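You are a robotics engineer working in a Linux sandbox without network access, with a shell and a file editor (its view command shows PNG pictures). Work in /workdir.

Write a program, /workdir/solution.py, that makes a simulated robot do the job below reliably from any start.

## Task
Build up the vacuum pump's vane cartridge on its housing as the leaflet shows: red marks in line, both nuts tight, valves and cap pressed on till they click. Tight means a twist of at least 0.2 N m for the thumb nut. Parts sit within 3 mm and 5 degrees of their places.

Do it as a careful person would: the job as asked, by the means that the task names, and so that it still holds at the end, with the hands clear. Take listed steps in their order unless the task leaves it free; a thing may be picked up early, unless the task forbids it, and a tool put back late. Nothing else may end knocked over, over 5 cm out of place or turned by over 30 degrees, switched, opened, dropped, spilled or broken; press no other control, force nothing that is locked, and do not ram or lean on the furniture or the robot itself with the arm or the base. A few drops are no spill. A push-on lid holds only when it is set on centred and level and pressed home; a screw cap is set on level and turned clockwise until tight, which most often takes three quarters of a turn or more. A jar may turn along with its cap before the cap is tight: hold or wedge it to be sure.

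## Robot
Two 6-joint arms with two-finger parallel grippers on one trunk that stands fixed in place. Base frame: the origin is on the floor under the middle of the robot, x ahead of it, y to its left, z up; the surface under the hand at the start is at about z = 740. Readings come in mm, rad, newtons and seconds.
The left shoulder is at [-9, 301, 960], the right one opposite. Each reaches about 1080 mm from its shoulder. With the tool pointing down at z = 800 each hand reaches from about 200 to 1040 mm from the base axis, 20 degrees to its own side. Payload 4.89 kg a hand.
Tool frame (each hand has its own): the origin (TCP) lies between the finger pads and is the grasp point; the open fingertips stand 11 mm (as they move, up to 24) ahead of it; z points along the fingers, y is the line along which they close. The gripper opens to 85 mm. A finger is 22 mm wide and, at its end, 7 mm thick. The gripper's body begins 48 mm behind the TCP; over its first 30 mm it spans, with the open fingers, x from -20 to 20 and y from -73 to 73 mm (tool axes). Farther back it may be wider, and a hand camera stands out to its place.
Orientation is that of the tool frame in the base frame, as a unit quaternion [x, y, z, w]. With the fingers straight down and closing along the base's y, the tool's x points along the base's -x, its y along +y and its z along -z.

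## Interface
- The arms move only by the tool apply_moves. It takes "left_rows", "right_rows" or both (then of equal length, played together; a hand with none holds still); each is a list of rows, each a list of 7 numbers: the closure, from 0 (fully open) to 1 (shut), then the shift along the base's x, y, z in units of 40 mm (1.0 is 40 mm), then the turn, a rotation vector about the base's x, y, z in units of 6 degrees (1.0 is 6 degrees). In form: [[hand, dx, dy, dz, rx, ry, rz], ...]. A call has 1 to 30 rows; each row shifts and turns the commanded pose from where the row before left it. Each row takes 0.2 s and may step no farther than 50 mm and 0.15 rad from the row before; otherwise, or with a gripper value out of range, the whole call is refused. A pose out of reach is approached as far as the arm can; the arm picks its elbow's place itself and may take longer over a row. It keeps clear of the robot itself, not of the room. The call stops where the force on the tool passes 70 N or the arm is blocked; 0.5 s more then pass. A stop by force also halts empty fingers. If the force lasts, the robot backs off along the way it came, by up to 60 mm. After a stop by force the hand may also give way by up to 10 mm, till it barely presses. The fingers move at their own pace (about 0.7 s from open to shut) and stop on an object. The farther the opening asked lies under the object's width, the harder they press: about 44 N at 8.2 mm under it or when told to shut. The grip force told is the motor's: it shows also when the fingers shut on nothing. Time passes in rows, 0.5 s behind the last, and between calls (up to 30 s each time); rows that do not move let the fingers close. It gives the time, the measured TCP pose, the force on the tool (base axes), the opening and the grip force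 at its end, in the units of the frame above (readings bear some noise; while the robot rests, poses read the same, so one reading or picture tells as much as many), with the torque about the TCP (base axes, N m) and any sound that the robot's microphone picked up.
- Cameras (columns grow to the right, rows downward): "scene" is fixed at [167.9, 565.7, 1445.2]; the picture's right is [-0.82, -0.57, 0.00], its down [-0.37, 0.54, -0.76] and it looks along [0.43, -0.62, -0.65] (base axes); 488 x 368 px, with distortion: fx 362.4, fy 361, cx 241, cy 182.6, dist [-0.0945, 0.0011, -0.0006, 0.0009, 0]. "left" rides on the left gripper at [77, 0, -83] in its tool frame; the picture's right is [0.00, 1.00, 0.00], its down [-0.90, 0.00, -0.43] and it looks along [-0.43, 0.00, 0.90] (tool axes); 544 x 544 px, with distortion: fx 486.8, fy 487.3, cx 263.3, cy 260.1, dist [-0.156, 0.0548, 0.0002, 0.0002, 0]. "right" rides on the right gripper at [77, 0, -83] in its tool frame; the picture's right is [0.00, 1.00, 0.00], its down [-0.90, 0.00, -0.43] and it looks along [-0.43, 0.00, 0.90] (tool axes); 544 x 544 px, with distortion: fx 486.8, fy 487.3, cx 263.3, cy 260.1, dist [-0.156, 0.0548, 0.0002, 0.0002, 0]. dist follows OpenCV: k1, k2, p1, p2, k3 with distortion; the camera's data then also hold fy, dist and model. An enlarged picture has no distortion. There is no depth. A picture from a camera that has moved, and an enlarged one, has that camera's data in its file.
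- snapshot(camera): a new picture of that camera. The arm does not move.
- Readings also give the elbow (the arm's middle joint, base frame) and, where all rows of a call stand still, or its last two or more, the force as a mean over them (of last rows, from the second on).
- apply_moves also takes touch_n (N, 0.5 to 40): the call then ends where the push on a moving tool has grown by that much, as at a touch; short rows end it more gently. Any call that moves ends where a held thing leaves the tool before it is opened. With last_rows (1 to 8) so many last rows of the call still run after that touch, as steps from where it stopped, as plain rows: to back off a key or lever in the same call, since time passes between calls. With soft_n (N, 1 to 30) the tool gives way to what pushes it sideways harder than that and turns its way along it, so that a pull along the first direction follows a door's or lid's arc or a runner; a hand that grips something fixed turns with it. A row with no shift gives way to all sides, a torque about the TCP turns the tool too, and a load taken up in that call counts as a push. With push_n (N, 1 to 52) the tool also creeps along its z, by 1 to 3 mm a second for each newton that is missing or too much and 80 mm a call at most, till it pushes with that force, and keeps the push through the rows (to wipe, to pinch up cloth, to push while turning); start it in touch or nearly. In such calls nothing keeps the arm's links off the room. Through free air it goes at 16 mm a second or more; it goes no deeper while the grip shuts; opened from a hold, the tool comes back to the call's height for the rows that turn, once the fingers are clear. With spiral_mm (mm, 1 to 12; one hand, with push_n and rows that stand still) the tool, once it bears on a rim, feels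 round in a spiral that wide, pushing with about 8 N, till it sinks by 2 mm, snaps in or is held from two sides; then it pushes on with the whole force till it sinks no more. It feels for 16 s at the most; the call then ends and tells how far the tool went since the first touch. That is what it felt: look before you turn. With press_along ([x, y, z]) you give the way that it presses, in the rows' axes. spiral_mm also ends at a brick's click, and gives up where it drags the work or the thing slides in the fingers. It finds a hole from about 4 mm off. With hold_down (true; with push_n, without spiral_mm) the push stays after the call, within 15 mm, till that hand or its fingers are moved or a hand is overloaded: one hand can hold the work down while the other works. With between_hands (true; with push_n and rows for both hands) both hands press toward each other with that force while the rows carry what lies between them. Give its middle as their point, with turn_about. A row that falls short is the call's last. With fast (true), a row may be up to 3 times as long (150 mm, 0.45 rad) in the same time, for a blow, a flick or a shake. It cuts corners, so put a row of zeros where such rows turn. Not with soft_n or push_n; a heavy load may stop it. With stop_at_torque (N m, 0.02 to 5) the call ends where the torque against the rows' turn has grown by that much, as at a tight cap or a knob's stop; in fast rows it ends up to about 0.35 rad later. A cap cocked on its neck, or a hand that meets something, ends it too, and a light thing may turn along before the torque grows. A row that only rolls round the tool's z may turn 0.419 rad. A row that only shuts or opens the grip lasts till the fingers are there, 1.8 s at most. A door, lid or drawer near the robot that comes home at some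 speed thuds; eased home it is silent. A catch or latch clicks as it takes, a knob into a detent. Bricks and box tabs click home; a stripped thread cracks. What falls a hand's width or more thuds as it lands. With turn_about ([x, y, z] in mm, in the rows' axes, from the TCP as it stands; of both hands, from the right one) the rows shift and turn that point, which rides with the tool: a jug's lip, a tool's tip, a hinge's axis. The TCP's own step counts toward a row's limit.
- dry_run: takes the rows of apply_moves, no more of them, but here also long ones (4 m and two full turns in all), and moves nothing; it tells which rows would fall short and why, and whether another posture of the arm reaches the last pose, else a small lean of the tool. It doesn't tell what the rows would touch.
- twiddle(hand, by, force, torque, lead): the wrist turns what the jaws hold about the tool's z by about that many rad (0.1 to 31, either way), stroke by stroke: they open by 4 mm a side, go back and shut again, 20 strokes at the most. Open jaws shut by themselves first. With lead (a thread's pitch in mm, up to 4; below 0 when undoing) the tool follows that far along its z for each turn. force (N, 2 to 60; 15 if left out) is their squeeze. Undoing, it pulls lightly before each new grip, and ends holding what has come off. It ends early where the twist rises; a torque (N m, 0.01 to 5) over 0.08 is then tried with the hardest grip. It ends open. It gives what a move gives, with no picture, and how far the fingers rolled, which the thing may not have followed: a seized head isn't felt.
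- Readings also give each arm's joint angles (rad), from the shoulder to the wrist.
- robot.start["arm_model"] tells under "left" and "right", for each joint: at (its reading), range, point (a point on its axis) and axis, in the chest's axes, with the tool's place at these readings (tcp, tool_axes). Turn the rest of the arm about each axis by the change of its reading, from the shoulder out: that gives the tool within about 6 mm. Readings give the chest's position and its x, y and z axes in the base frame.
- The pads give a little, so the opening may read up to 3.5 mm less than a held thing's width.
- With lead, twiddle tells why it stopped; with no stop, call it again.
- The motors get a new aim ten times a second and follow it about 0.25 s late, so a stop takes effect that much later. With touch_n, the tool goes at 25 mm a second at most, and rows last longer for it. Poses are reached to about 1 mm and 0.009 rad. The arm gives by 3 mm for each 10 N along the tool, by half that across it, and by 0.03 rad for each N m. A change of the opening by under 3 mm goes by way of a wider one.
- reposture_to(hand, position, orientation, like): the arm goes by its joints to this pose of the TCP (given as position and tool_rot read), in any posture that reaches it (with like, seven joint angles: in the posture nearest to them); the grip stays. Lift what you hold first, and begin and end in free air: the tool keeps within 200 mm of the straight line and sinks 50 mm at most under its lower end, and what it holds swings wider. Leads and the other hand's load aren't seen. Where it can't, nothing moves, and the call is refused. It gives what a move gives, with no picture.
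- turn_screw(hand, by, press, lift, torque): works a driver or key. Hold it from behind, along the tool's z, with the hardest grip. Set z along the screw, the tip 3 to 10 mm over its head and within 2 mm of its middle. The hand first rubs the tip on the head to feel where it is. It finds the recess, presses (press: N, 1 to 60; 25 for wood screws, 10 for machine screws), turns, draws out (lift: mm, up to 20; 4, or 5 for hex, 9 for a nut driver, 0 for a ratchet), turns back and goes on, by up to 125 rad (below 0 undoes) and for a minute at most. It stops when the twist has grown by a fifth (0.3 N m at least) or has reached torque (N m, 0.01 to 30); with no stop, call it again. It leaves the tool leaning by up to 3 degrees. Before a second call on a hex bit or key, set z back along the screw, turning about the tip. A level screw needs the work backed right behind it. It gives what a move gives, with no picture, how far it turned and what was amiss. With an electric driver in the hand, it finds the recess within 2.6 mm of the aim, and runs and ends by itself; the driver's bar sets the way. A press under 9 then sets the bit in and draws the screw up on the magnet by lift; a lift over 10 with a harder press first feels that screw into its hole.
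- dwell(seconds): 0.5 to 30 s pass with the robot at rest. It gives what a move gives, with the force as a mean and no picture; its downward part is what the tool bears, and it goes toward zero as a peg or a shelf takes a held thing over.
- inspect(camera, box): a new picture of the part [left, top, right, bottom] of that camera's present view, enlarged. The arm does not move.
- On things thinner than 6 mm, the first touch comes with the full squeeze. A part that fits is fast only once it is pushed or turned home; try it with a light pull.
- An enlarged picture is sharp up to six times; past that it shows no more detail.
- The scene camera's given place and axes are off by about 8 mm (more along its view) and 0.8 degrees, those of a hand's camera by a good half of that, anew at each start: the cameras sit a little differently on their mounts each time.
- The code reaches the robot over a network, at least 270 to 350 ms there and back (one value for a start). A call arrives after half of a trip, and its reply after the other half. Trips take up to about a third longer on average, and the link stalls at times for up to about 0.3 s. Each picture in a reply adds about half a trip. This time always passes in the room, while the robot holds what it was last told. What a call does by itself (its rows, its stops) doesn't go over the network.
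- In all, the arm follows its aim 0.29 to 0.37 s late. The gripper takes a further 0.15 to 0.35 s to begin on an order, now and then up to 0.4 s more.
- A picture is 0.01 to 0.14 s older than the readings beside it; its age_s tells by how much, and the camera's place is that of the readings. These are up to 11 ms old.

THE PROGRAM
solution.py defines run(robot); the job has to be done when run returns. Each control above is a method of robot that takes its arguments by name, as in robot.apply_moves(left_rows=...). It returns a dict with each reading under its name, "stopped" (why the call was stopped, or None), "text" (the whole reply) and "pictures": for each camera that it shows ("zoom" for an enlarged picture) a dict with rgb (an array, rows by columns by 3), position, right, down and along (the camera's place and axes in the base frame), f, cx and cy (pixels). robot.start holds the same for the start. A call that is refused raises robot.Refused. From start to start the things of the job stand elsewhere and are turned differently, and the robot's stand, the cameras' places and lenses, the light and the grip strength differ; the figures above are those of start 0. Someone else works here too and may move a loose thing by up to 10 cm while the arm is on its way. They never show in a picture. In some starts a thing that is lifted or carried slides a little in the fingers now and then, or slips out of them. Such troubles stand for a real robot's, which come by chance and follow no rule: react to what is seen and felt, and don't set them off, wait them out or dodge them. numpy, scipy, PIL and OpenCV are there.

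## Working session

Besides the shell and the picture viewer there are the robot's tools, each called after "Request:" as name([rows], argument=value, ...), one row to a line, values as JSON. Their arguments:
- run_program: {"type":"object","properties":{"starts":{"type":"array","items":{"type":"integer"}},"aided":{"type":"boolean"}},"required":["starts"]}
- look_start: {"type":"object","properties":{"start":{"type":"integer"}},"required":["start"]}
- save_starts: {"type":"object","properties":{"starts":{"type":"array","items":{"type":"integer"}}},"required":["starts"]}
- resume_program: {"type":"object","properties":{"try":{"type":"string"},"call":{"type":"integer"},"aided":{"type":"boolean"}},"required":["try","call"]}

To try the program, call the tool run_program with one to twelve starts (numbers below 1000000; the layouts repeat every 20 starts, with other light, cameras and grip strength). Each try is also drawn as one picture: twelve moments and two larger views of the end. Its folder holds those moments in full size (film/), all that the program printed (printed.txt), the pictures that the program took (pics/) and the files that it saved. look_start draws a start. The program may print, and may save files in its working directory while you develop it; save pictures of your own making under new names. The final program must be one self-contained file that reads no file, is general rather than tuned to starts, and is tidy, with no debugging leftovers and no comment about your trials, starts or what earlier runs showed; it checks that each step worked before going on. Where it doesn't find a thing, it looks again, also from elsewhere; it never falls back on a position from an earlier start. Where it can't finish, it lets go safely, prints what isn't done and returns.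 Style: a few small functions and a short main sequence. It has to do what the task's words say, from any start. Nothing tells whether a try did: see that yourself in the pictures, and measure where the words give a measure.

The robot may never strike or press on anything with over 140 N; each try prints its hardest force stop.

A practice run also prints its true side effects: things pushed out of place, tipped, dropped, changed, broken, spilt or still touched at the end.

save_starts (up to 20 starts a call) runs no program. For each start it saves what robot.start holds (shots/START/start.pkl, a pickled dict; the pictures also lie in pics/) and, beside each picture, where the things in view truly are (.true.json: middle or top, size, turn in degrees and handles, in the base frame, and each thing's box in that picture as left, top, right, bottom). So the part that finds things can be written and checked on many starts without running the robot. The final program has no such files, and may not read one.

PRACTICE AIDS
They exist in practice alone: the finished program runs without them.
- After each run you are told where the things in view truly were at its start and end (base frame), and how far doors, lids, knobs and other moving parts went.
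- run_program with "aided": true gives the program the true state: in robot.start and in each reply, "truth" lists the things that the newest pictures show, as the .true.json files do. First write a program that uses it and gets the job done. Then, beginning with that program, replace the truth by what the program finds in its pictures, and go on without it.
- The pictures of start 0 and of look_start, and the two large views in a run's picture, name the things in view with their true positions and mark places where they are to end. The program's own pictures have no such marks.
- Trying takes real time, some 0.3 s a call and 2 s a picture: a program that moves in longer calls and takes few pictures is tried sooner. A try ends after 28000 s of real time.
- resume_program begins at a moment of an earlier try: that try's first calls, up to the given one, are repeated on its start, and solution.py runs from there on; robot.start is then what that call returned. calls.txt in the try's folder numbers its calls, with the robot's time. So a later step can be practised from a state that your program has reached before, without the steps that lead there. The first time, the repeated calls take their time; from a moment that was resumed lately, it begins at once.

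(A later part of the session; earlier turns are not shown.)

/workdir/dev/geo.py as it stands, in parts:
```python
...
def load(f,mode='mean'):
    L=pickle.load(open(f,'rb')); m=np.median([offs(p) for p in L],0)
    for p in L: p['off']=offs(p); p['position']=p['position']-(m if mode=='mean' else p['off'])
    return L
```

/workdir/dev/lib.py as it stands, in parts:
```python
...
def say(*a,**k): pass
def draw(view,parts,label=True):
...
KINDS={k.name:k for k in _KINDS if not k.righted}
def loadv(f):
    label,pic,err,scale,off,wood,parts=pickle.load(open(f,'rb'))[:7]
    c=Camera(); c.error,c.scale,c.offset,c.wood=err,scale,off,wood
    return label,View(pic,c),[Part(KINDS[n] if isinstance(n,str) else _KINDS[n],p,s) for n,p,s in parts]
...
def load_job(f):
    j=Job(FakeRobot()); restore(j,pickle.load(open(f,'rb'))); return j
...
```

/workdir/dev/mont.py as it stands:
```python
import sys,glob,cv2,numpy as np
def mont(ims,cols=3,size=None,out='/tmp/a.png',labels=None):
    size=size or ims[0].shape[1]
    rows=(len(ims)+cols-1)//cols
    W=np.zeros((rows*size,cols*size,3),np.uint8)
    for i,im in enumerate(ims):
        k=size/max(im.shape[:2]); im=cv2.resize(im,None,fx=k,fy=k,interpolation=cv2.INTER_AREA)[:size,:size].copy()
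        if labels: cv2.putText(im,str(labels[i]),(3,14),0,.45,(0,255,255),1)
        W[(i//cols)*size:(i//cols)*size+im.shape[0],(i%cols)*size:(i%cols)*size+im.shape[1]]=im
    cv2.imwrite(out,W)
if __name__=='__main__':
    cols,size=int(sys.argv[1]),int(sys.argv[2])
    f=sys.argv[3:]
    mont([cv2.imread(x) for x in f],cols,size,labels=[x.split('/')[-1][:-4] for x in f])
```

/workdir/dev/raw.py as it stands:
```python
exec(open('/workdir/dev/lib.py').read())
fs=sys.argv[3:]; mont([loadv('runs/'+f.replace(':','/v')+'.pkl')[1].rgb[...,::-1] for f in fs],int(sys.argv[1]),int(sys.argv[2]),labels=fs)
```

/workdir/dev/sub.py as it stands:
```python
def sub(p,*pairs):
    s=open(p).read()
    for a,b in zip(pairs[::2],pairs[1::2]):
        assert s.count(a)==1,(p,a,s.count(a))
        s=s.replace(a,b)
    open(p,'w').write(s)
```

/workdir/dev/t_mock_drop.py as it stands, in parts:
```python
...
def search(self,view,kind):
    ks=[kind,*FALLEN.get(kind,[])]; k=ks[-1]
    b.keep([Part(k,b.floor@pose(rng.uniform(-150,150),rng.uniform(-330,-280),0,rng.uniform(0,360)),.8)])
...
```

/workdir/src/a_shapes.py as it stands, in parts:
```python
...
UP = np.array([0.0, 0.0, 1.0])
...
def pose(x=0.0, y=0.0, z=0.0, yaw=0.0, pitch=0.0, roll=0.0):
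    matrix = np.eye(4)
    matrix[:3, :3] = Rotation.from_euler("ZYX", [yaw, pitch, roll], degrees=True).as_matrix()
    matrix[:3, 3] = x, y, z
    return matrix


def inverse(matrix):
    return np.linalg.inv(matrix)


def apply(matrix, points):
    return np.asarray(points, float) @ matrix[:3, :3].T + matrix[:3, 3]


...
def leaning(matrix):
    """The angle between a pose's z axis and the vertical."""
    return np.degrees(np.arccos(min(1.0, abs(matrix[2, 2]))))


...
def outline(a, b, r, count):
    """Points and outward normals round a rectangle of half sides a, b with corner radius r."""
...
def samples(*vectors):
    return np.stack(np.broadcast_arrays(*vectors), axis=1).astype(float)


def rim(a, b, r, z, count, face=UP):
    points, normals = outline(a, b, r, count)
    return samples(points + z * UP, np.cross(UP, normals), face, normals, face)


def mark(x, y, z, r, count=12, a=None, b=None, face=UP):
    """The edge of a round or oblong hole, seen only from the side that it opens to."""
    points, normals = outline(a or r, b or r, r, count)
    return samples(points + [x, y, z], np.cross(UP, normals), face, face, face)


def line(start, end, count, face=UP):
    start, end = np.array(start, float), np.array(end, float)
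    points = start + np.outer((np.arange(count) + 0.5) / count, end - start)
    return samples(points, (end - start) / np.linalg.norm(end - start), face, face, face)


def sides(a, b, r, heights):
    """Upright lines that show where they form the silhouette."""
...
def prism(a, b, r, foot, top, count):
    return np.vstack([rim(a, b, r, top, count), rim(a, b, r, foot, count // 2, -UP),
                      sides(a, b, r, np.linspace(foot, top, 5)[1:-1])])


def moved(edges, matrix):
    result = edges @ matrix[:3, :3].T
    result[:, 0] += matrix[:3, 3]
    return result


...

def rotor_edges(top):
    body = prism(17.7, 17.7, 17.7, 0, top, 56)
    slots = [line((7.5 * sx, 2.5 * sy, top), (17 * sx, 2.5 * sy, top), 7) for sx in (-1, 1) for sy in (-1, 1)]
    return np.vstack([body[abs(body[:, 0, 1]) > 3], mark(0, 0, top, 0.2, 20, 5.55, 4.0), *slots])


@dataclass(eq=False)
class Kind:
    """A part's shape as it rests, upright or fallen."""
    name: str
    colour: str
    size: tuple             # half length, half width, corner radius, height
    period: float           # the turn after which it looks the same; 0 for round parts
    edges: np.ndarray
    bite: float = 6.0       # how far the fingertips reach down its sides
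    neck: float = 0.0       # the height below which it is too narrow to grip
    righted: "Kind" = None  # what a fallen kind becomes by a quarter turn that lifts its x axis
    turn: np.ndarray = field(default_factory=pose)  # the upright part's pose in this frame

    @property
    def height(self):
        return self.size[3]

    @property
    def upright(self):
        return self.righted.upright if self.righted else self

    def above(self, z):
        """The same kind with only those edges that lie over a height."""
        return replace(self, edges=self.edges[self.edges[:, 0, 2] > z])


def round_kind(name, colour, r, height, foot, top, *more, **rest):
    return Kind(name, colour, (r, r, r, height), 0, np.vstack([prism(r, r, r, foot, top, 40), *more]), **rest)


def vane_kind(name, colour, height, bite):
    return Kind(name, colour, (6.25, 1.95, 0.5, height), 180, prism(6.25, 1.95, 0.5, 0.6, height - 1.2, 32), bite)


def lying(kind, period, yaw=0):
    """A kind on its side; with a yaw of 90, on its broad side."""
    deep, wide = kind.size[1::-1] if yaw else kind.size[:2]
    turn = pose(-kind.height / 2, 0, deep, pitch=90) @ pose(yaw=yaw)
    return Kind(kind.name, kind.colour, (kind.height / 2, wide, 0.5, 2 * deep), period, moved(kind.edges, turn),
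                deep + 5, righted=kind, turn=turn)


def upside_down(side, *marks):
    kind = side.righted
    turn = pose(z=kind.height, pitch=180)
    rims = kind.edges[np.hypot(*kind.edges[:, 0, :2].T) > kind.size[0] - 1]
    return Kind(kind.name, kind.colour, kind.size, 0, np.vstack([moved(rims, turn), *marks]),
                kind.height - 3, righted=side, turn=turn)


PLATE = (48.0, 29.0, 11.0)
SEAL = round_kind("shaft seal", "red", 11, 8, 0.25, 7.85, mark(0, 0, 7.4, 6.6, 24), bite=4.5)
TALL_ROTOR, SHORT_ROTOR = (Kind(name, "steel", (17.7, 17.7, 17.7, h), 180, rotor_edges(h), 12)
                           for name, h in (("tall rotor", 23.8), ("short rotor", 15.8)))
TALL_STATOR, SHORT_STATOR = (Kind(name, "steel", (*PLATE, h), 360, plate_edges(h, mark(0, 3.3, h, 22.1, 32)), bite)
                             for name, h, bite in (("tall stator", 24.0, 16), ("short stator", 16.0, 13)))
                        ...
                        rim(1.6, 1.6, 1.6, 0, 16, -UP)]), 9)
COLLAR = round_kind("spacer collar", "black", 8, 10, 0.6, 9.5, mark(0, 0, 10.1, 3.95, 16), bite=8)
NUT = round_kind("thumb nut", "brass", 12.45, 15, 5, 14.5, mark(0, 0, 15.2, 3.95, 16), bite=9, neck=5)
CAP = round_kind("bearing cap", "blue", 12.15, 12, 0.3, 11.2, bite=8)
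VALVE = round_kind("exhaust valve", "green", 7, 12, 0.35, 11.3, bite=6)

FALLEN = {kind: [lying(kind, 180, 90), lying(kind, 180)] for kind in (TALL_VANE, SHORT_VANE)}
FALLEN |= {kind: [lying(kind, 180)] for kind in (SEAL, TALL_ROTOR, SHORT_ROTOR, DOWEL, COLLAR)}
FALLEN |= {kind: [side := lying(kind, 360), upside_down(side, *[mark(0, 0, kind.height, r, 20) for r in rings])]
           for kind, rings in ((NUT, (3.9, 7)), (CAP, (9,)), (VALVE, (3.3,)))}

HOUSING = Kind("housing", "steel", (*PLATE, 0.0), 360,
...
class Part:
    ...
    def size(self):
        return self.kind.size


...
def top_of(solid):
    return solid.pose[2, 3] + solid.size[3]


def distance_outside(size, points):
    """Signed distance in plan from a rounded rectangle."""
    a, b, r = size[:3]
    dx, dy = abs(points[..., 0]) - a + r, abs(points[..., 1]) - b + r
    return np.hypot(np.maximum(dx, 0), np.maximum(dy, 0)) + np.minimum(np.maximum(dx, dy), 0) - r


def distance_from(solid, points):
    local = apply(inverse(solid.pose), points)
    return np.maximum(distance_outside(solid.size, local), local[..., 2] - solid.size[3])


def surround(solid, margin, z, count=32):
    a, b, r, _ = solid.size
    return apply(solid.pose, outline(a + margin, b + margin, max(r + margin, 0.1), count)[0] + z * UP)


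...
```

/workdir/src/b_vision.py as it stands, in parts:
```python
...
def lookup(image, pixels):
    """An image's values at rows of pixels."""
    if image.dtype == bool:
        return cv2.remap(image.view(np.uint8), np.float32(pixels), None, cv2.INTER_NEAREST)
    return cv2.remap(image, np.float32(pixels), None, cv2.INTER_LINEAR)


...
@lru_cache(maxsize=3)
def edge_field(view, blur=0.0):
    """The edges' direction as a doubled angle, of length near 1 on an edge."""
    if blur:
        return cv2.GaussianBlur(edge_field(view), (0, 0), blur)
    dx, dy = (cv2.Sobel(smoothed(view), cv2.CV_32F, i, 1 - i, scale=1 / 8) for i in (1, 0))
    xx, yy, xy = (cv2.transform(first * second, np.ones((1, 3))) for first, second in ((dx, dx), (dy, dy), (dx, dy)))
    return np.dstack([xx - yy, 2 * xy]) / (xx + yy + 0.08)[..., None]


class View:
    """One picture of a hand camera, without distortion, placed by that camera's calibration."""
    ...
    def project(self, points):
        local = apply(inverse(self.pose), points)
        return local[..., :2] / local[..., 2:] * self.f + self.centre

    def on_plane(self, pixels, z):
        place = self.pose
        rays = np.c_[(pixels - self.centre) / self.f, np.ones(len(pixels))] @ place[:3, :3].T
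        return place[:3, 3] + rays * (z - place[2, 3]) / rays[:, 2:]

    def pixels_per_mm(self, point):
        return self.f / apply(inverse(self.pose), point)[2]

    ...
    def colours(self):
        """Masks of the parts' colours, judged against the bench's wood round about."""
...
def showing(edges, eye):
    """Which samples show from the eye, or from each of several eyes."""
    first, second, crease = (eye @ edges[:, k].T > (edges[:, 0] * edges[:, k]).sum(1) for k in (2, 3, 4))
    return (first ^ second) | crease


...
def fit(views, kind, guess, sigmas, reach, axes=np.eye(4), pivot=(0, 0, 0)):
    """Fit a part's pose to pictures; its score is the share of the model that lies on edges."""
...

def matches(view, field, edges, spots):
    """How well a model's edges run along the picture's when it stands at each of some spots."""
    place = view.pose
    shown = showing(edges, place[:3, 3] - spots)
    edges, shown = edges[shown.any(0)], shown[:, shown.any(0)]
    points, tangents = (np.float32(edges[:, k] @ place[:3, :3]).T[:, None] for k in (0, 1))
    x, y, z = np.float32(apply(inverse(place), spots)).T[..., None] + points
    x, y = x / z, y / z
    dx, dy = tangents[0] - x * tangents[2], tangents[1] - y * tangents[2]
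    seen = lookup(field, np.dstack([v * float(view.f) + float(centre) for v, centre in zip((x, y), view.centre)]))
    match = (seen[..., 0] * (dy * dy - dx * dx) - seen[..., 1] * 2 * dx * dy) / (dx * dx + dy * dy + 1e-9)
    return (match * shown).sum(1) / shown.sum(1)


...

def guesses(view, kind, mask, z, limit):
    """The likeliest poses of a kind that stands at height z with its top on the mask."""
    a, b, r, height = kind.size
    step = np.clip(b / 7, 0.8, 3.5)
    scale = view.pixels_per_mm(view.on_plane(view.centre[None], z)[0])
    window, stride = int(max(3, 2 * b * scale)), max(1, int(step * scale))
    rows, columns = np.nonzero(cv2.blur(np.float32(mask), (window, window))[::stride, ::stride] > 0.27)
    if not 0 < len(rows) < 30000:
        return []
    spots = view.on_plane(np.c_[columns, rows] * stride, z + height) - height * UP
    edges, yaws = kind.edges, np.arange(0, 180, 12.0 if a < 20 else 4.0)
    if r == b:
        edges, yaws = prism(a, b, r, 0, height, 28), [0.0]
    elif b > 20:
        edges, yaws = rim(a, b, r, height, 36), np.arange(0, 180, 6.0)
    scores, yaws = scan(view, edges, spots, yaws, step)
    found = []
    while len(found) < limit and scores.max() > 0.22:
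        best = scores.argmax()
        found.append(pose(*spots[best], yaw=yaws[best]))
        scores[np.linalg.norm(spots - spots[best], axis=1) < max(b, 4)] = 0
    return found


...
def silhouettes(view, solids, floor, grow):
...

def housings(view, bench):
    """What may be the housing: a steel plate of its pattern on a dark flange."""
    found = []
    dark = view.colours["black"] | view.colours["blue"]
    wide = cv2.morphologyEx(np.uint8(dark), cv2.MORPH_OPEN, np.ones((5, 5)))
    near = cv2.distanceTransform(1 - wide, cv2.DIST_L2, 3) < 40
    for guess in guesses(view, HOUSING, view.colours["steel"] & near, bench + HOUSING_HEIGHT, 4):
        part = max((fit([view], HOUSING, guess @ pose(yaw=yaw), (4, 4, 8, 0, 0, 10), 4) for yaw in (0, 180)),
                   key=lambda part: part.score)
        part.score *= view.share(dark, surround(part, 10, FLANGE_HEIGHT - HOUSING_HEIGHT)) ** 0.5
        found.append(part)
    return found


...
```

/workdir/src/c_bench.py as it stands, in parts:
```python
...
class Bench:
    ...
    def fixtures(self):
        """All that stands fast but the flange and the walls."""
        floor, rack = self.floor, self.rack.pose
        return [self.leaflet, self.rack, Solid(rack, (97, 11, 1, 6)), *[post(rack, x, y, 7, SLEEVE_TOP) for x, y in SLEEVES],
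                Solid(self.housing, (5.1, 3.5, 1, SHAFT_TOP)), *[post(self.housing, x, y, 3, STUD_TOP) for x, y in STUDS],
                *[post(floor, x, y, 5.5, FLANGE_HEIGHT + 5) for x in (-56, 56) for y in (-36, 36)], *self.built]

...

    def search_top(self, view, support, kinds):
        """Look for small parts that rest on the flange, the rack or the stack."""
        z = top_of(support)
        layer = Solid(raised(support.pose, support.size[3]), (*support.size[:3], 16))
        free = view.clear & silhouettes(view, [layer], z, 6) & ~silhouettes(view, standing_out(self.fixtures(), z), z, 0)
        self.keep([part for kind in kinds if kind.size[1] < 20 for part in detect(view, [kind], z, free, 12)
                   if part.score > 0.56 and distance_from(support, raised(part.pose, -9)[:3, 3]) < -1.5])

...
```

View /tmp/a.png

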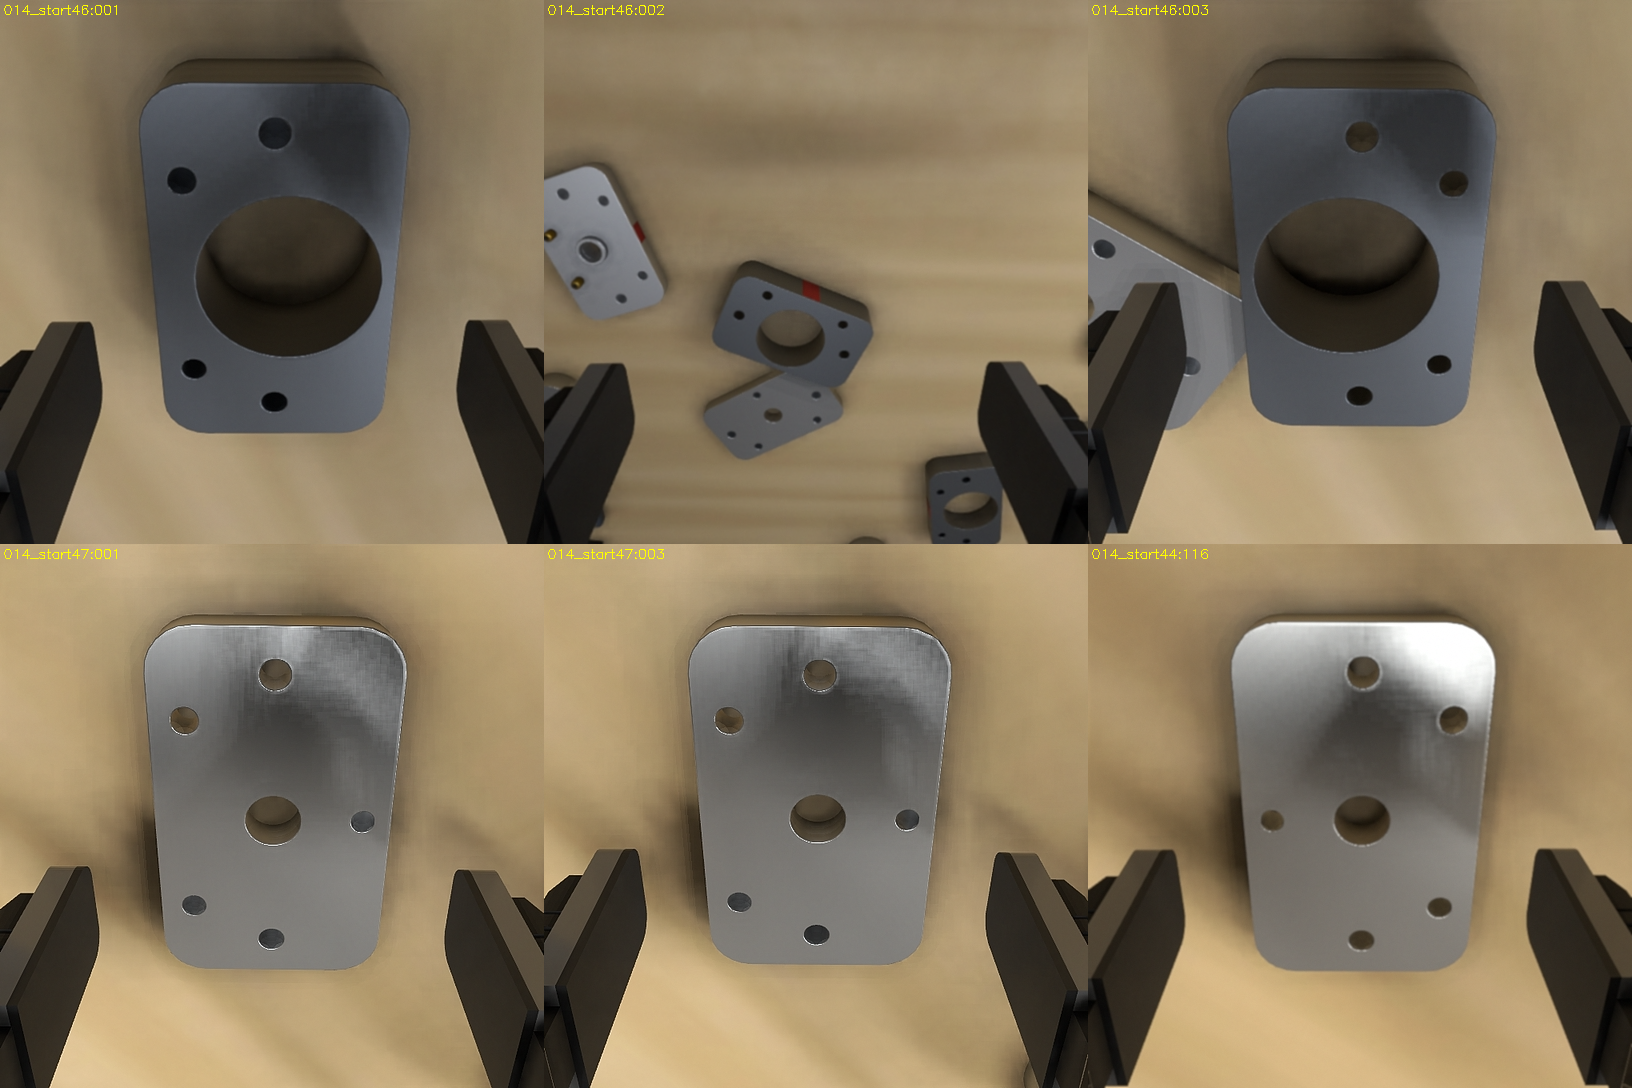

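```bash
cd /workdir && cp -r src dev/src_v2 && python3 - <<'E'
exec(open('dev/sub.py').read())
sub('src/a_shapes.py',
'''def moved(edges, matrix):''',
'''def bevel(a, b, z, face):
    """A bevelled end, which shows where it forms the silhouette."""
    points, normals = outline(a, b, 0.5, 20)
    tangents, slope = np.cross(UP, normals), 0.83 * normals + 0.55 * face
    return np.vstack([samples(points - normals + z * UP, tangents, face, slope, 0 * UP),
                      samples(points + z * UP - 1.5 * face, tangents, slope, normals, 0 * UP)])


def moved(edges, matrix):''',
'''    neck: float = 0.0       # the height below which it is too narrow to grip
''','''    neck: float = 0.0       # the height below which it is too narrow to grip
    shell: np.ndarray = None  # edges that hold from all sides, if the others hold only from above
''',
'''    def above(self, z):''','''    @property
    def all_round(self):
        return self.edges if self.shell is None else self.shell

    def above(self, z):''',
'''def round_kind(name, colour, r, height, foot, top, *more, **rest):
    return Kind(name, colour, (r, r, r, height), 0, np.vstack([prism(r, r, r, foot, top, 40), *more]), **rest)
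''','''def round_kind(name, colour, r, height, foot, top, marks, rings, **rest):
    """A round part, with marks on its top and rings of these radii on its underside."""
    edges = np.vstack([prism(r, r, r, foot, top, 40), *marks])
    shell = np.vstack([rim(r, r, r, top, 32), rim(r, r, r, foot, 32, -UP), sides(r, r, r, np.linspace(foot, top, 7)[1:-1]),
                       *marks, *[mark(0, 0, 0, ring, 20, face=-UP) for ring in rings]])
    return Kind(name, colour, (r, r, r, height), 0, edges, shell=shell, **rest)


def rotor_kind(name, height):
    r = 17.7
    body = prism(r, r, r, 0, height, 56)
    slots = [line((7.5 * sx, 2.5 * sy, height), (17 * sx, 2.5 * sy, height), 7) for sx in (-1, 1) for sy in (-1, 1)]
    edges = np.vstack([body[abs(body[:, 0, 1]) > 3], mark(0, 0, height, 0.2, 20, 5.55, 4.0), *slots])
    return Kind(name, "steel", (r, r, r, height), 180, edges, 12, shell=body)
''',
'''def rotor_edges(top):
    body = prism(17.7, 17.7, 17.7, 0, top, 56)
    slots = [line((7.5 * sx, 2.5 * sy, top), (17 * sx, 2.5 * sy, top), 7) for sx in (-1, 1) for sy in (-1, 1)]
    return np.vstack([body[abs(body[:, 0, 1]) > 3], mark(0, 0, top, 0.2, 20, 5.55, 4.0), *slots])


''','',
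'''    return Kind(name, colour, (6.25, 1.95, 0.5, height), 180, prism(6.25, 1.95, 0.5, 0.6, height - 1.2, 32), bite)
''','''    a, b = 6.25, 1.95
    shell = np.vstack([bevel(a, b, 0, -UP), bevel(a, b, height, UP), sides(a, b, 0.5, np.arange(2.3, height - 2, 1.57))])
    return Kind(name, colour, (a, b, 0.5, height), 180, prism(a, b, 0.5, 0.6, height - 1.2, 32), bite, shell=shell)
''',
'''period, moved(kind.edges, turn),
''','''period, moved(kind.all_round, turn),
''',
'''def upside_down(side, *marks):
    kind = side.righted
    turn = pose(z=kind.height, pitch=180)
    rims = kind.edges[np.hypot(*kind.edges[:, 0, :2].T) > kind.size[0] - 1]
    return Kind(kind.name, kind.colour, kind.size, 0, np.vstack([moved(rims, turn), *marks]),
                kind.height - 3, righted=side, turn=turn)
''','''def upside_down(side):
    kind = side.righted
    turn = pose(z=kind.height, pitch=180)
    return Kind(kind.name, kind.colour, kind.size, 0, moved(kind.all_round, turn), kind.height - 3, righted=side, turn=turn)
''',
'''mark(0, 0, 7.4, 6.6, 24), bite=4.5)
TALL_ROTOR, SHORT_ROTOR = (Kind(name, "steel", (17.7, 17.7, 17.7, h), 180, rotor_edges(h), 12)
                           for name, h in (("tall rotor", 23.8), ("short rotor", 15.8)))
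''','''[mark(0, 0, 7.4, 6.6, 24)], [6.6], bite=4.5)
TALL_ROTOR, SHORT_ROTOR = rotor_kind("tall rotor", 23.8), rotor_kind("short rotor", 15.8)
''',
'mark(0, 0, 10.1, 3.95, 16), bite=8)','[mark(0, 0, 10.1, 3.95, 16)], [3.95], bite=8)',
'mark(0, 0, 15.2, 3.95, 16), bite=9','[mark(0, 0, 15.2, 3.95, 16)], [3.95, 6.7], bite=9',
'0.3, 11.2, bite=8)','0.3, 11.2, [], [9.4], bite=8)',
'0.35, 11.3, bite=6)','0.35, 11.3, [], [3.9], bite=6)',
'''FALLEN |= {kind: [side := lying(kind, 360), upside_down(side, *[mark(0, 0, kind.height, r, 20) for r in rings])]
           for kind, rings in ((NUT, (3.9, 7)), (CAP, (9,)), (VALVE, (3.3,)))}
''','''FALLEN |= {kind: [side := lying(kind, 360), upside_down(side)] for kind in (NUT, CAP, VALVE)}
''')
E
cat > /tmp/t.py <<'E'
exec(open('/workdir/dev/lib.py').read())
for f,K,r0,rs in (('42:010',CAP,9.4,np.arange(8.4,10.7,.3)),('46:006',CAP,9.4,np.arange(8.4,10.7,.3)),('50:070',CAP,9.4,np.arange(8.4,10.7,.3)),('55:021',VALVE,3.9,np.arange(3,4.7,.2)),('46:020',NUT,3.9,np.arange(3,7.5,.3))):
    _,v,ps=loadv('runs/014_start'+f.replace(':','/v')+'.pkl')
    U=FALLEN[K][1]; p=fit([v],U,ps[0].pose,(2,2,0,0,0,0),1)
    print(f,round(p.score,2),round(fit([v],replace(K,edges=K.shell),ps[0].pose,(2,2,0,0,0,0),1).score,2),[(round(float(r),1),round(float(fit([v],replace(U,edges=mark(0,0,K.height,r,40)),p.pose,np.zeros(6),0).score),2)) for r in rs])
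E
export OMP_NUM_THREADS=1 OPENBLAS_NUM_THREADS=1; python3 /tmp/t.py
```

```text
42:010 0.57 0.62 [(8.4, 0.36), (8.7, 0.31), (9.0, 0.27), (9.3, 0.28), (9.6, 0.26), (9.9, 0.33), (10.2, 0.44), (10.5, 0.75)]
46:006 0.62 0.69 [(8.4, 0.28), (8.7, 0.25), (9.0, 0.25), (9.3, 0.26), (9.6, 0.25), (9.9, 0.35), (10.2, 0.41), (10.5, 0.54)]
50:070 0.58 0.62 [(8.4, 0.3), (8.7, 0.31), (9.0, 0.28), (9.3, 0.32), (9.6, 0.27), (9.9, 0.36), (10.2, 0.35), (10.5, 0.69)]
55:021 0.75 0.87 [(3.0, 0.29), (3.2, 0.32), (3.4, 0.28), (3.6, 0.26), (3.8, 0.22), (4.0, 0.39), (4.2, 0.73), (4.4, 0.81), (4.6, 0.36)]
46:020 0.8 0.57 [(3.0, 0.31), (3.3, 0.58), (3.6, 0.39), (3.9, 0.95), (4.2, 0.28), (4.5, 0.0), (4.8, 0.0), (5.1, 0.0), (5.4, 0.0), (5.7, 0.0), (6.0, 0.0), (6.3, 0.31), (6.6, 0.92), (6.9, 0.64), (7.2, 0.43)]
```

```bash
cd /workdir && cat > /tmp/t.py <<'E'
exec(open('/workdir/dev/lib.py').read())
S=[]
for f in ('42:010','46:006','50:070','52:106'):
    _,v,ps=loadv('runs/014_start'+f.replace(':','/v')+'.pkl')
    U=FALLEN[CAP][1]; p=fit([v],U,ps[0].pose,(2,2,0,0,0,0),1)
    S.append([[fit([v],replace(U,edges=mark(0,0,z,r,40)),p.pose,np.zeros(6),0).score for r in np.arange(8.6,12.4,.25)] for z in np.arange(12,8.9,-.5)])
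print(np.arange(8.6,12.4,.25)); print(np.mean(S,0))
E
export OMP_NUM_THREADS=1 OPENBLAS_NUM_THREADS=1; python3 /tmp/t.py
```

```text
[ 8.6   8.85  9.1   9.35  9.6   9.85 10.1  10.35 10.6  10.85 11.1  11.35 11.6  11.85 12.1  12.35]
[[0.3  0.27 0.24 0.28 0.26 0.31 0.38 0.57 0.53 0.08 0.   0.   0.   0.1  0.66 0.84]
 [0.3  0.24 0.28 0.25 0.35 0.4  0.16 0.4  0.42 0.28 0.07 0.01 0.02 0.19 0.49 0.57]
 [0.26 0.27 0.25 0.32 0.53 0.2  0.22 0.25 0.23 0.24 0.24 0.12 0.16 0.32 0.26 0.26]
 [0.29 0.26 0.24 0.52 0.39 0.18 0.18 0.18 0.16 0.16 0.18 0.33 0.39 0.24 0.15 0.17]
 [0.26 0.27 0.43 0.4  0.3  0.22 0.15 0.14 0.14 0.15 0.25 0.35 0.35 0.29 0.15 0.15]
 [0.26 0.38 0.37 0.33 0.27 0.19 0.15 0.13 0.12 0.22 0.31 0.26 0.23 0.24 0.23 0.23]
 [0.39 0.29 0.3  0.29 0.24 0.19 0.13 0.14 0.22 0.28 0.23 0.2  0.18 0.18 0.18 0.27]]
```

```bash
cd /workdir && python3 - <<'E'
exec(open('dev/sub.py').read())
sub('src/a_shapes.py','0.3, 11.2, [], [9.4], bite=8)','0.2, 11.2, [], [10.45], bite=8)','[], [3.9], bite=6)','[], [4.3], bite=6)')
s=open('src/b_vision.py').read()
a=s.index('def matches('); b=s.index('def guesses(')
s=s[:a]+'''def matches(view, field, edges, spots, turns):
    """How well a model's edges run along the picture's when it stands at each of some spots.

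    It is turned the same way at all of them, or in its own way at each."""
    place = view.pose
    shown = showing(edges, ((place[:3, 3] - spots)[:, None] @ turns)[:, 0])
    edges, shown = edges[shown.any(0)], shown[:, shown.any(0)]
    points, tangents = (np.float32(place[:3, :3].T @ turns) @ np.float32(edges[:, k].T) for k in (0, 1))
    x, y, z = (points + np.float32(apply(inverse(place), spots))[..., None]).swapaxes(0, 1)
    x, y = x / z, y / z
    dx, dy = tangents[:, 0] - x * tangents[:, 2], tangents[:, 1] - y * tangents[:, 2]
    seen = lookup(field, np.dstack([v * float(view.f) + float(centre) for v, centre in zip((x, y), view.centre)]))
    match = (seen[..., 0] * (dy * dy - dx * dx) - seen[..., 1] * 2 * dx * dy) / (dx * dx + dy * dy + 1e-9)
    return (match * shown).sum(1) / shown.sum(1)


def blurred_edges(view, point, blur):
    """A picture's edge field, blurred by so many mm at a point."""
    return cv2.GaussianBlur(edge_field(view), (0, 0), max(0.6, blur * view.pixels_per_mm(point)))


def scan(view, edges, spots, yaws, step):
    """Try a model at all spots and yaws; gives each spot's best score and yaw."""
    field = blurred_edges(view, spots.mean(0), 0.4 * step)
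    scores = [np.concatenate([matches(view, field, edges, some, pose(yaw=yaw)[None, :3, :3])
                              for some in np.array_split(spots, len(spots) // 1000 + 1)]) for yaw in yaws]
    return np.max(scores, axis=0), np.asarray(yaws)[np.argmax(scores, axis=0)]


'''+s[b:]
s=s.replace('''def edge_field(view, blur=0.0):
    """The edges' direction as a doubled angle, of length near 1 on an edge."""
    if blur:
        return cv2.GaussianBlur(edge_field(view), (0, 0), blur)
''','''def edge_field(view):
    """The edges' direction as a doubled angle, of length near 1 on an edge."""
''')
s=s.replace('''def housings(view, bench):''','''def resting(kind, tries, ground):
    """Poses of a kind that is let down on the ground at rows of x, y, yaw, pitch and roll.

    Gives their origins, their turns and points just inside the part."""
    turns = Rotation.from_euler("ZYX", tries[:, 2:], degrees=True).as_matrix()
    whole = Part(kind.upright, kind.turn)
    heights = np.linspace(1, whole.size[3] - 1, int(whole.size[3] / 8) + 2).clip(whole.kind.neck)
    skin, inside = (np.vstack([surround(whole, margin, z, 8) for z in heights]) @ turns.swapaxes(1, 2) for margin in (0, -1.3))
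    origins = tries[:, :3] * [1, 1, 0] - turns[..., 2] * kind.height / 2
    skin += origins[:, None]
    origins[:, 2] += (ground(skin) - skin[..., 2]).max(1)
    return origins, turns, inside + origins[:, None]


def evolve(views, evidence, kind, spot, radius, ground):
    """The likeliest pose near a spot of a kind that may lean, by a search that narrows round by round."""
    chance, length = np.random.default_rng(0), max(kind.size[0], 12)
    tilts = np.array([1, kind.upright.size[2] < kind.upright.size[1]])
    tries = np.c_[spot[:2] + chance.uniform(-radius, radius, (6000, 2)), chance.uniform(0, 360, 6000),
                  chance.normal(0, 16, (6000, 2)) * tilts * (chance.random((6000, 1)) < 0.6)]
    for spread in np.geomspace(3, 0.3, 12):
        origins, turns, inside = resting(kind, tries, ground)
        scores = np.mean([lookup(signs, view.project(inside)).mean(1) for view, signs in zip(views, evidence)], axis=0)
        best = np.argsort(-scores)[:500]
        scores = 0.15 * spread * scores[best] - 0.001 * np.hypot(*tries[best, 3:].T) + np.mean(
            [matches(view, blurred_edges(view, spot, 0.4 * spread), kind.all_round, origins[best], turns[best])
             for view in views], axis=0)
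        best = best[np.argsort(-scores)[:50]]
        steps = chance.normal(0, spread, (550, 5)) * np.r_[0.6, 0.6, 50 / length, tilts * 70 / length]
        way = np.radians(np.tile(tries[best, 2], 11))
        steps[:, :2] += np.c_[np.cos(way), np.sin(way)] * chance.normal(0, spread * (length - 12) / 10, (550, 1))
        leader, tries = best[0], np.vstack([tries[best], np.tile(tries[best], (11, 1)) + steps])
        tries[:, 3:] = tries[:, 3:].clip(-48, 48)
    return pose(*origins[leader], *tries[0, 2:])


def find_fallen(views, evidence, kind, spot, radius, ground):
    """A part near a spot in whichever of its postures accounts for the most edges."""
    found = []
    for posture in (kind, *FALLEN.get(kind, [])):
        shape, guess = replace(posture, edges=posture.all_round), evolve(views, evidence, posture, spot, radius, ground)
        sigmas = (1, 1, 0.5 * len(views) - 0.5, 3, 3, 3)
        seen = fit(views, shape, guess, sigmas, 1, guess, posture.height / 2 * UP)
        count = sum(showing(shape.edges, apply(inverse(seen.pose), view.pose[:3, 3])).sum() for view in views)
        found.append(((seen.score - 0.3) * count, Part(posture, seen.pose, seen.score)))
    say("postures", [(round(gain), round(float(p.score), 2), round(leaning(p.pose))) for gain, p in found])
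    return max(found, key=lambda entry: entry[0])[1]


def housings(view, bench):''')
open('src/b_vision.py','w').write(s)
sub('src/c_bench.py','''    def search_top(''','''    def evidence(self, view, kind, but=None):
        """Where a picture speaks for a lost part (1) or against it (-1), and where it can't tell (0)."""
        loose = [part for part in self.parts if part is not but]
        alike = [self.leaflet, *self.walls, *[part for part in loose if part.kind.colour == kind.colour]]
        alike += {"steel": [*self.fixtures(), self.flange], "black": [self.flange, self.built[0]],
                  "blue": [self.flange]}.get(kind.colour, [])
        known = silhouettes(view, [*self.fixtures(), self.flange, *loose], self.z, 1) | ~view.clear
        shows = view.colours[kind.colour] & ~silhouettes(view, alike, self.z, 2)
        return np.where(shows, 1, np.where(known | ~view.colours["wood"], 0, -1)).astype(np.float32)

    def clues(self, view, kind):
        """The spots where a picture shows a patch of a part's colour that nothing known accounts for."""
        patches = cv2.morphologyEx(np.uint8(self.evidence(view, kind) > 0), cv2.MORPH_OPEN, np.ones((2, 2)))
        _, _, stats, pixels = cv2.connectedComponentsWithStats(patches)
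        solids, found = [*self.fixtures(), self.flange], []
        for area, pixel in zip(stats[1:, cv2.CC_STAT_AREA], pixels[1:]):
            ray = view.on_plane(np.tile(pixel, (20, 1)), self.z + np.arange(100, 0, -5)[:, None])
            hits = np.min([distance_from(solid, ray) for solid in solids[1:] if solid.size[0] > 10], axis=0) < 5
            spot = ray[hits.argmax() if hits.any() else -1]
            share = area / view.pixels_per_mm(spot) ** 2 / (2 * kind.size[0] * kind.height)
            if 0.1 < share < 6 and spot[1] < 380 and spot[0] > self.housing[0, 3] - 440:
                found.append((abs(np.log(share)), spot))
        return [spot for _, spot in sorted(found, key=lambda entry: entry[0])[:5]]

    def ground(self, spot, but=None):
        """A function that gives the height of the bench, or of what stands on it, under points near a spot."""
        corner = spot[:2] - 150
        cells = np.dstack([*np.mgrid[:300, :300][::-1], np.zeros((300, 300))]) + [*corner, 0]
        heights = np.full((300, 300), self.z, np.float32)
        for solid in [*self.fixtures(), self.flange, *self.parts]:
            if solid is not but and leaning(solid.pose) < 5 and distance_from(solid, spot) < 150:
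                covered = distance_outside(solid.size, apply(inverse(solid.pose), cells)) < -1.5
                heights[covered] = heights[covered].clip(top_of(solid))
        return lambda points: cv2.remap(heights, np.float32(points[..., :2] - corner), None, cv2.INTER_NEAREST,
                                        borderMode=cv2.BORDER_REPLICATE)

    def make_out(self, views, kind, spot, radius, but=None):
        """The best match for a part near a spot, however it may lie there."""
        evidence = [self.evidence(view, kind, but) for view in views]
        return find_fallen(views, evidence, kind, spot, radius, self.ground(spot, but))

    def search_top(''')
E
cat > dev/t_clue.py <<'E'
exec(open('/workdir/dev/lib.py').read())
import re
def cases(run='014'):
    out=[]
    for d in sorted(glob.glob(f'/workdir/runs/{run}_*')):
        cur=None
        for l in open(d+'/printed.txt'):
            m=re.match(r'c(\d+) \S+ == TEST (.*?) *$',l)
            if m: cur=dict(d=d,name=m[2],state=f'{d}/state_{int(m[1]):04d}.pkl',views=[],drop=False,gone=None); out.append(cur)
            elif cur and 'DROPPED' in l: cur['drop']=True
            elif cur and not cur['drop'] and ' look ' in l: cur['gone']=[float(v) for v in re.search(r'\[(.*?)\]',l)[1].split()]
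            elif cur and cur['drop'] and ' gripped ' in l or cur and ' dragged' in l: cur=None
            elif cur and cur['drop'] and (m:=re.search(r'\[v(\d+)\]',l)): cur['views'].append(f'{d}/v{int(m[1]):03d}.pkl')
    return [c for c in out if c['views']]
def setup(c):
    j=load_job(c['state']); b=j.bench; b.built=b.built[:1]; k=KINDS[c['name']]
    b.parts=[p for p in b.parts if not (p.kind.upright is k and np.linalg.norm(p.pose[:2,3]-c['gone'][:2])<8) and p.score>.45]
    return j,b,k
def crop(v,point,radius):
    s=v.pixels_per_mm(point); u=v.project(point); half=np.clip(radius*s,46,270); u=np.clip(u,half,544-half); z=272/half
    M=np.array([[z,0,272-z*u[0]],[0,z,272-z*u[1]]])
    p=dict(rgb=cv2.warpAffine(v.rgb,M,(544,544),flags=cv2.INTER_CUBIC),f=v.given_f*z,cx=(v.centre[0]-u[0])*z+272,cy=(v.centre[1]-u[1])*z+272,right=v.given[:3,0],down=v.given[:3,1],along=v.given[:3,2],position=v.given[:3,3])
    return View(p,v.camera)
if __name__=='__main__':
    ims=[];labels=[]
    for n,c in enumerate(cases()):
        if len(sys.argv)>1 and not re.search(sys.argv[1],c['name']): continue
        j,b,k=setup(c); v=loadv(c['views'][0])[1]; T=pickle.load(open(c['views'][0],'rb'))[7]
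        t=time.time(); cl=b.clues(v,k); res=[]
        for s in cl:
            z=crop(v,s,max(k.size[0],k.height/2)*1.4+16); p=b.make_out([z],k,s,6+.4*max(k.size[0]*2,k.height)); res.append((p,z))
        print(n,c['d'][-2:],c['name'],f'{time.time()-t:.1f}s',[(x['centre'],x.get('tilt')) for x in T if x['name']==k.name])
        for (p,z),s in zip(res,cl): print('    ',s.round(),p.kind.size[3],apply(p.pose,p.kind.height/2*UP).round(1),round(leaning(p.pose)),round(p.score,2))
        if res:
            p,z=max(res,key=lambda r:r[0].score); ims.append(draw(z,[p])); labels.append(f"{n} {c['d'][-2:]}")
    mont(ims,6,280,labels=labels)
E
export OMP_NUM_THREADS=1 OPENBLAS_NUM_THREADS=1; python3 dev/t_clue.py 'dowel|vane'
```

```text
3 41 tall vane 3.2s [([739.0, -151.0, 742.0], 90), ([728.0, -242.0, 764.0], 0)]
     [ 735. -151.  745.] 23.6 [ 733.  -147.5  751.8] 37 0.66
     [685. -59. 780.] 3.9 [681.1 -51.8 788. ] 64 0.63
5 42 dowel pin 2.1s [([769.0, -162.0, 742.0], 90), ([764.0, -296.0, 794.0], 0)]
     [640.  80. 744.] 84.0 [631.5  61.2 786.9] 28 0.4
6 42 dowel pin 1.9s [([769.0, -162.0, 742.0], 90), ([734.0, -167.0, 754.0], 106)]
     [ 747. -155.  744.] 84.0 [ 714.2 -151.   776.3] 28 0.75
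7 44 short vane 7.6s [([603.0, -187.0, 742.0], 90), ([667.0, -4.0, 748.0], 0)]
     [ 741. -195.  745.] 3.9 [ 743.5 -204.   755.4] 51 0.25
     [ 603. -185.  745.] 3.9 [ 602.5 -186.5  742.4] 7 0.68
     [725.  55. 745.] 12.5 [721.8  53.8 747.1] 29 0.08
     [ 608. -102.  745.] 12.5 [ 601.2 -104.6  753.8] 13 0.49
     [ 775. -202.  745.] 3.9 [ 764.8 -199.   756. ] 36 0.35
15 46 short vane 8.2s [([574.0, -212.0, 742.0], 90), ([556.0, -74.0, 748.0], 0)]
     [ 573. -210.  744.] 3.9 [ 573.6 -211.7  741.7] 6 0.75
     [612. -15. 744.] 3.9 [618.8  -8.3 761.7] 48 0.67
     [503.  53. 744.] 3.9 [501.4  46.8 756.5] 30 0.62
     [505.  17. 744.] 3.9 [497.1  21.  753.7] 3 0.36
     [629.  -1. 744.] 3.9 [618.8  -8.2 761.1] 50 0.59
17 46 dowel pin 1.9s [([684.0, -247.0, 752.0], 104), ([764.0, -295.0, 794.0], 2)]
     [ 677. -251.  744.] 5.0 [ 684.  -246.1  753.2] 16 0.41
19 47 tall vane 2.1s [([728.0, -241.0, 746.0], 90), ([728.0, -342.0, 764.0], 0)]
     [ 685. -159.  780.] 23.6 [ 682.8 -160.6  789.3] 23 0.32
21 47 short vane 3.1s [([812.0, -291.0, 748.0], 0)]
     [ 814. -291.  745.] 15.6 [ 812.4 -291.4  746.8] 2 0.82
     [ 772. -136.  745.] 12.5 [ 771.8 -140.1  746.3] 1 0.41
22 47 dowel pin 2.0s [([691.0, -265.0, 742.0], 90), ([764.0, -396.0, 794.0], 0)]
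     [ 684. -265.  745.] 5.0 [ 690.3 -265.   742.6] 0 0.66
25 50 tall vane 5.1s [([729.0, -168.0, 744.0], 90), ([728.0, -242.0, 764.0], 0)]
     [ 730. -167.  745.] 3.9 [ 729.8 -167.4  743.6] 20 0.51
     [685. -59. 780.] 3.9 [680.3 -65.8 790.4] 64 0.61
     [757.  65. 745.] 12.5 [756.   69.6 748.1] 31 0.72
28 50 dowel pin 6.1s [([786.0, -169.0, 742.0], 90), ([764.0, -296.0, 794.0], 0)]
     [ 779. -154.  745.] 5.0 [ 781.9 -162.2  744. ] 3 0.52
     [662. -70. 745.] 5.0 [670.4 -40.8 752.5] 2 0.63
     [ 677. -171.  745.] 84.0 [ 708.1 -188.5  790.5] 35 0.43
31 52 dowel pin 4.0s [([821.0, -148.0, 751.0], 82)]
     [ 822. -144.  745.] 5.0 [ 819.1 -146.1  753.5] 8 0.6
     [657. -18. 745.] 84.0 [656.8 -30.  792.9] 4 0.24
32 52 tall vane 1.8s [([750.0, -248.0, 746.0], 90), ([828.0, -242.0, 764.0], 0)]
     [782. -59. 785.] 3.9 [778.4 -52.5 792.9] 63 0.56
34 52 tall vane 1.8s [([750.0, -248.0, 746.0], 90), ([682.0, -274.0, 742.0], 90)]
     [783. -60. 785.] 3.9 [778.7 -55.3 792.9] 64 0.63
37 53 dowel pin 2.2s [([741.0, -144.0, 750.0], 79)]
     [ 747. -143.  745.] 84.0 [ 781.9 -125.4  775.7] 33 0.51
38 53 tall vane 5.0s [([722.0, -174.0, 746.0], 67), ([728.0, -242.0, 764.0], 0)]
     [630. -56. 745.] 23.6 [620.4 -59.4 758.6] 8 0.63
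     [ 725. -173.  745.] 3.9 [ 721.3 -173.6  747. ] 29 0.57
     [684. -60. 780.] 23.6 [681.7 -61.2 788.9] 23 0.39
41 55 short vane 7.9s [([588.0, -153.0, 742.0], 90), ([902.0, -367.0, 748.0], 0)]
     [ 587. -153.  745.] 15.6 [ 584.8 -154.   746.9] 30 0.8
     [605. -83. 745.] 3.9 [601.9 -72.6 758.3] 57 0.61
     [616.  25. 745.] 15.6 [621.   24.7 769.1] 27 0.0
     [656. -54. 745.] 12.5 [642.2 -62.8 758.7] 30 0.66
     [ 647. -199.  745.] 15.6 [ 652.1 -193.8  762.6] 39 0.67
42 55 tall vane 4.7s [([828.0, -206.0, 764.0], 0), ([828.0, -242.0, 764.0], 0)]
     [765.  15. 745.] 23.6 [754.3   7.7 757.3] 18 0.7
     [830.  55. 745.] 12.5 [829.   45.3 748.5] 35 0.65
     [785. -60. 780.] 3.9 [779.1 -54.5 791.5] 64 0.44
43 55 short vane 7.5s [([588.0, -153.0, 742.0], 90), ([902.0, -367.0, 748.0], 0)]
     [ 855. -364.  745.] 3.9 [ 854.4 -364.6  747. ] 47 0.81
     [ 819. -338.  760.] 3.9 [ 818.2 -327.8  757.8] 3 0.5
     [ 858. -337.  760.] 12.5 [ 842.6 -337.8  751.8] 1 0.47
     [ 896. -143.  745.] 15.6 [ 906.4 -159.6  748.6] 44 0.57
     [ 709. -360.  745.] 12.5 [ 707.8 -351.7  757.7] 3 0.23
45 55 dowel pin 3.8s [([864.0, -224.0, 794.0], 0), ([864.0, -296.0, 794.0], 0)]
     [ 828. -163.  745.] 84.0 [ 822.3 -135.5  772.3] 40 0.45
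     [ 850. -135.  745.] 84.0 [ 870.  -120.8  782.8] 38 0.53
46 58 dowel pin 2.0s [([623.0, -312.0, 742.0], 90), ([764.0, -346.0, 794.0], 0)]
     [ 654. -308.  745.] 84.0 [ 628.  -296.5  773. ] 39 0.12
47 58 dowel pin 3.7s [([623.0, -312.0, 742.0], 90), ([800.0, -329.0, 742.0], 90)]
     [ 621. -311.  745.] 5.0 [ 623.1 -311.9  742.5] 1 0.44
     [ 800. -318.  745.] 84.0 [ 825.8 -284.5  769.1] 48 0.35
49 59 dowel pin 2.2s [([746.0, -189.0, 751.0], 78), ([764.0, -346.0, 794.0], 0)]
     [ 749. -192.  745.] 84.0 [ 772.2 -155.8  776.4] 30 0.55
```

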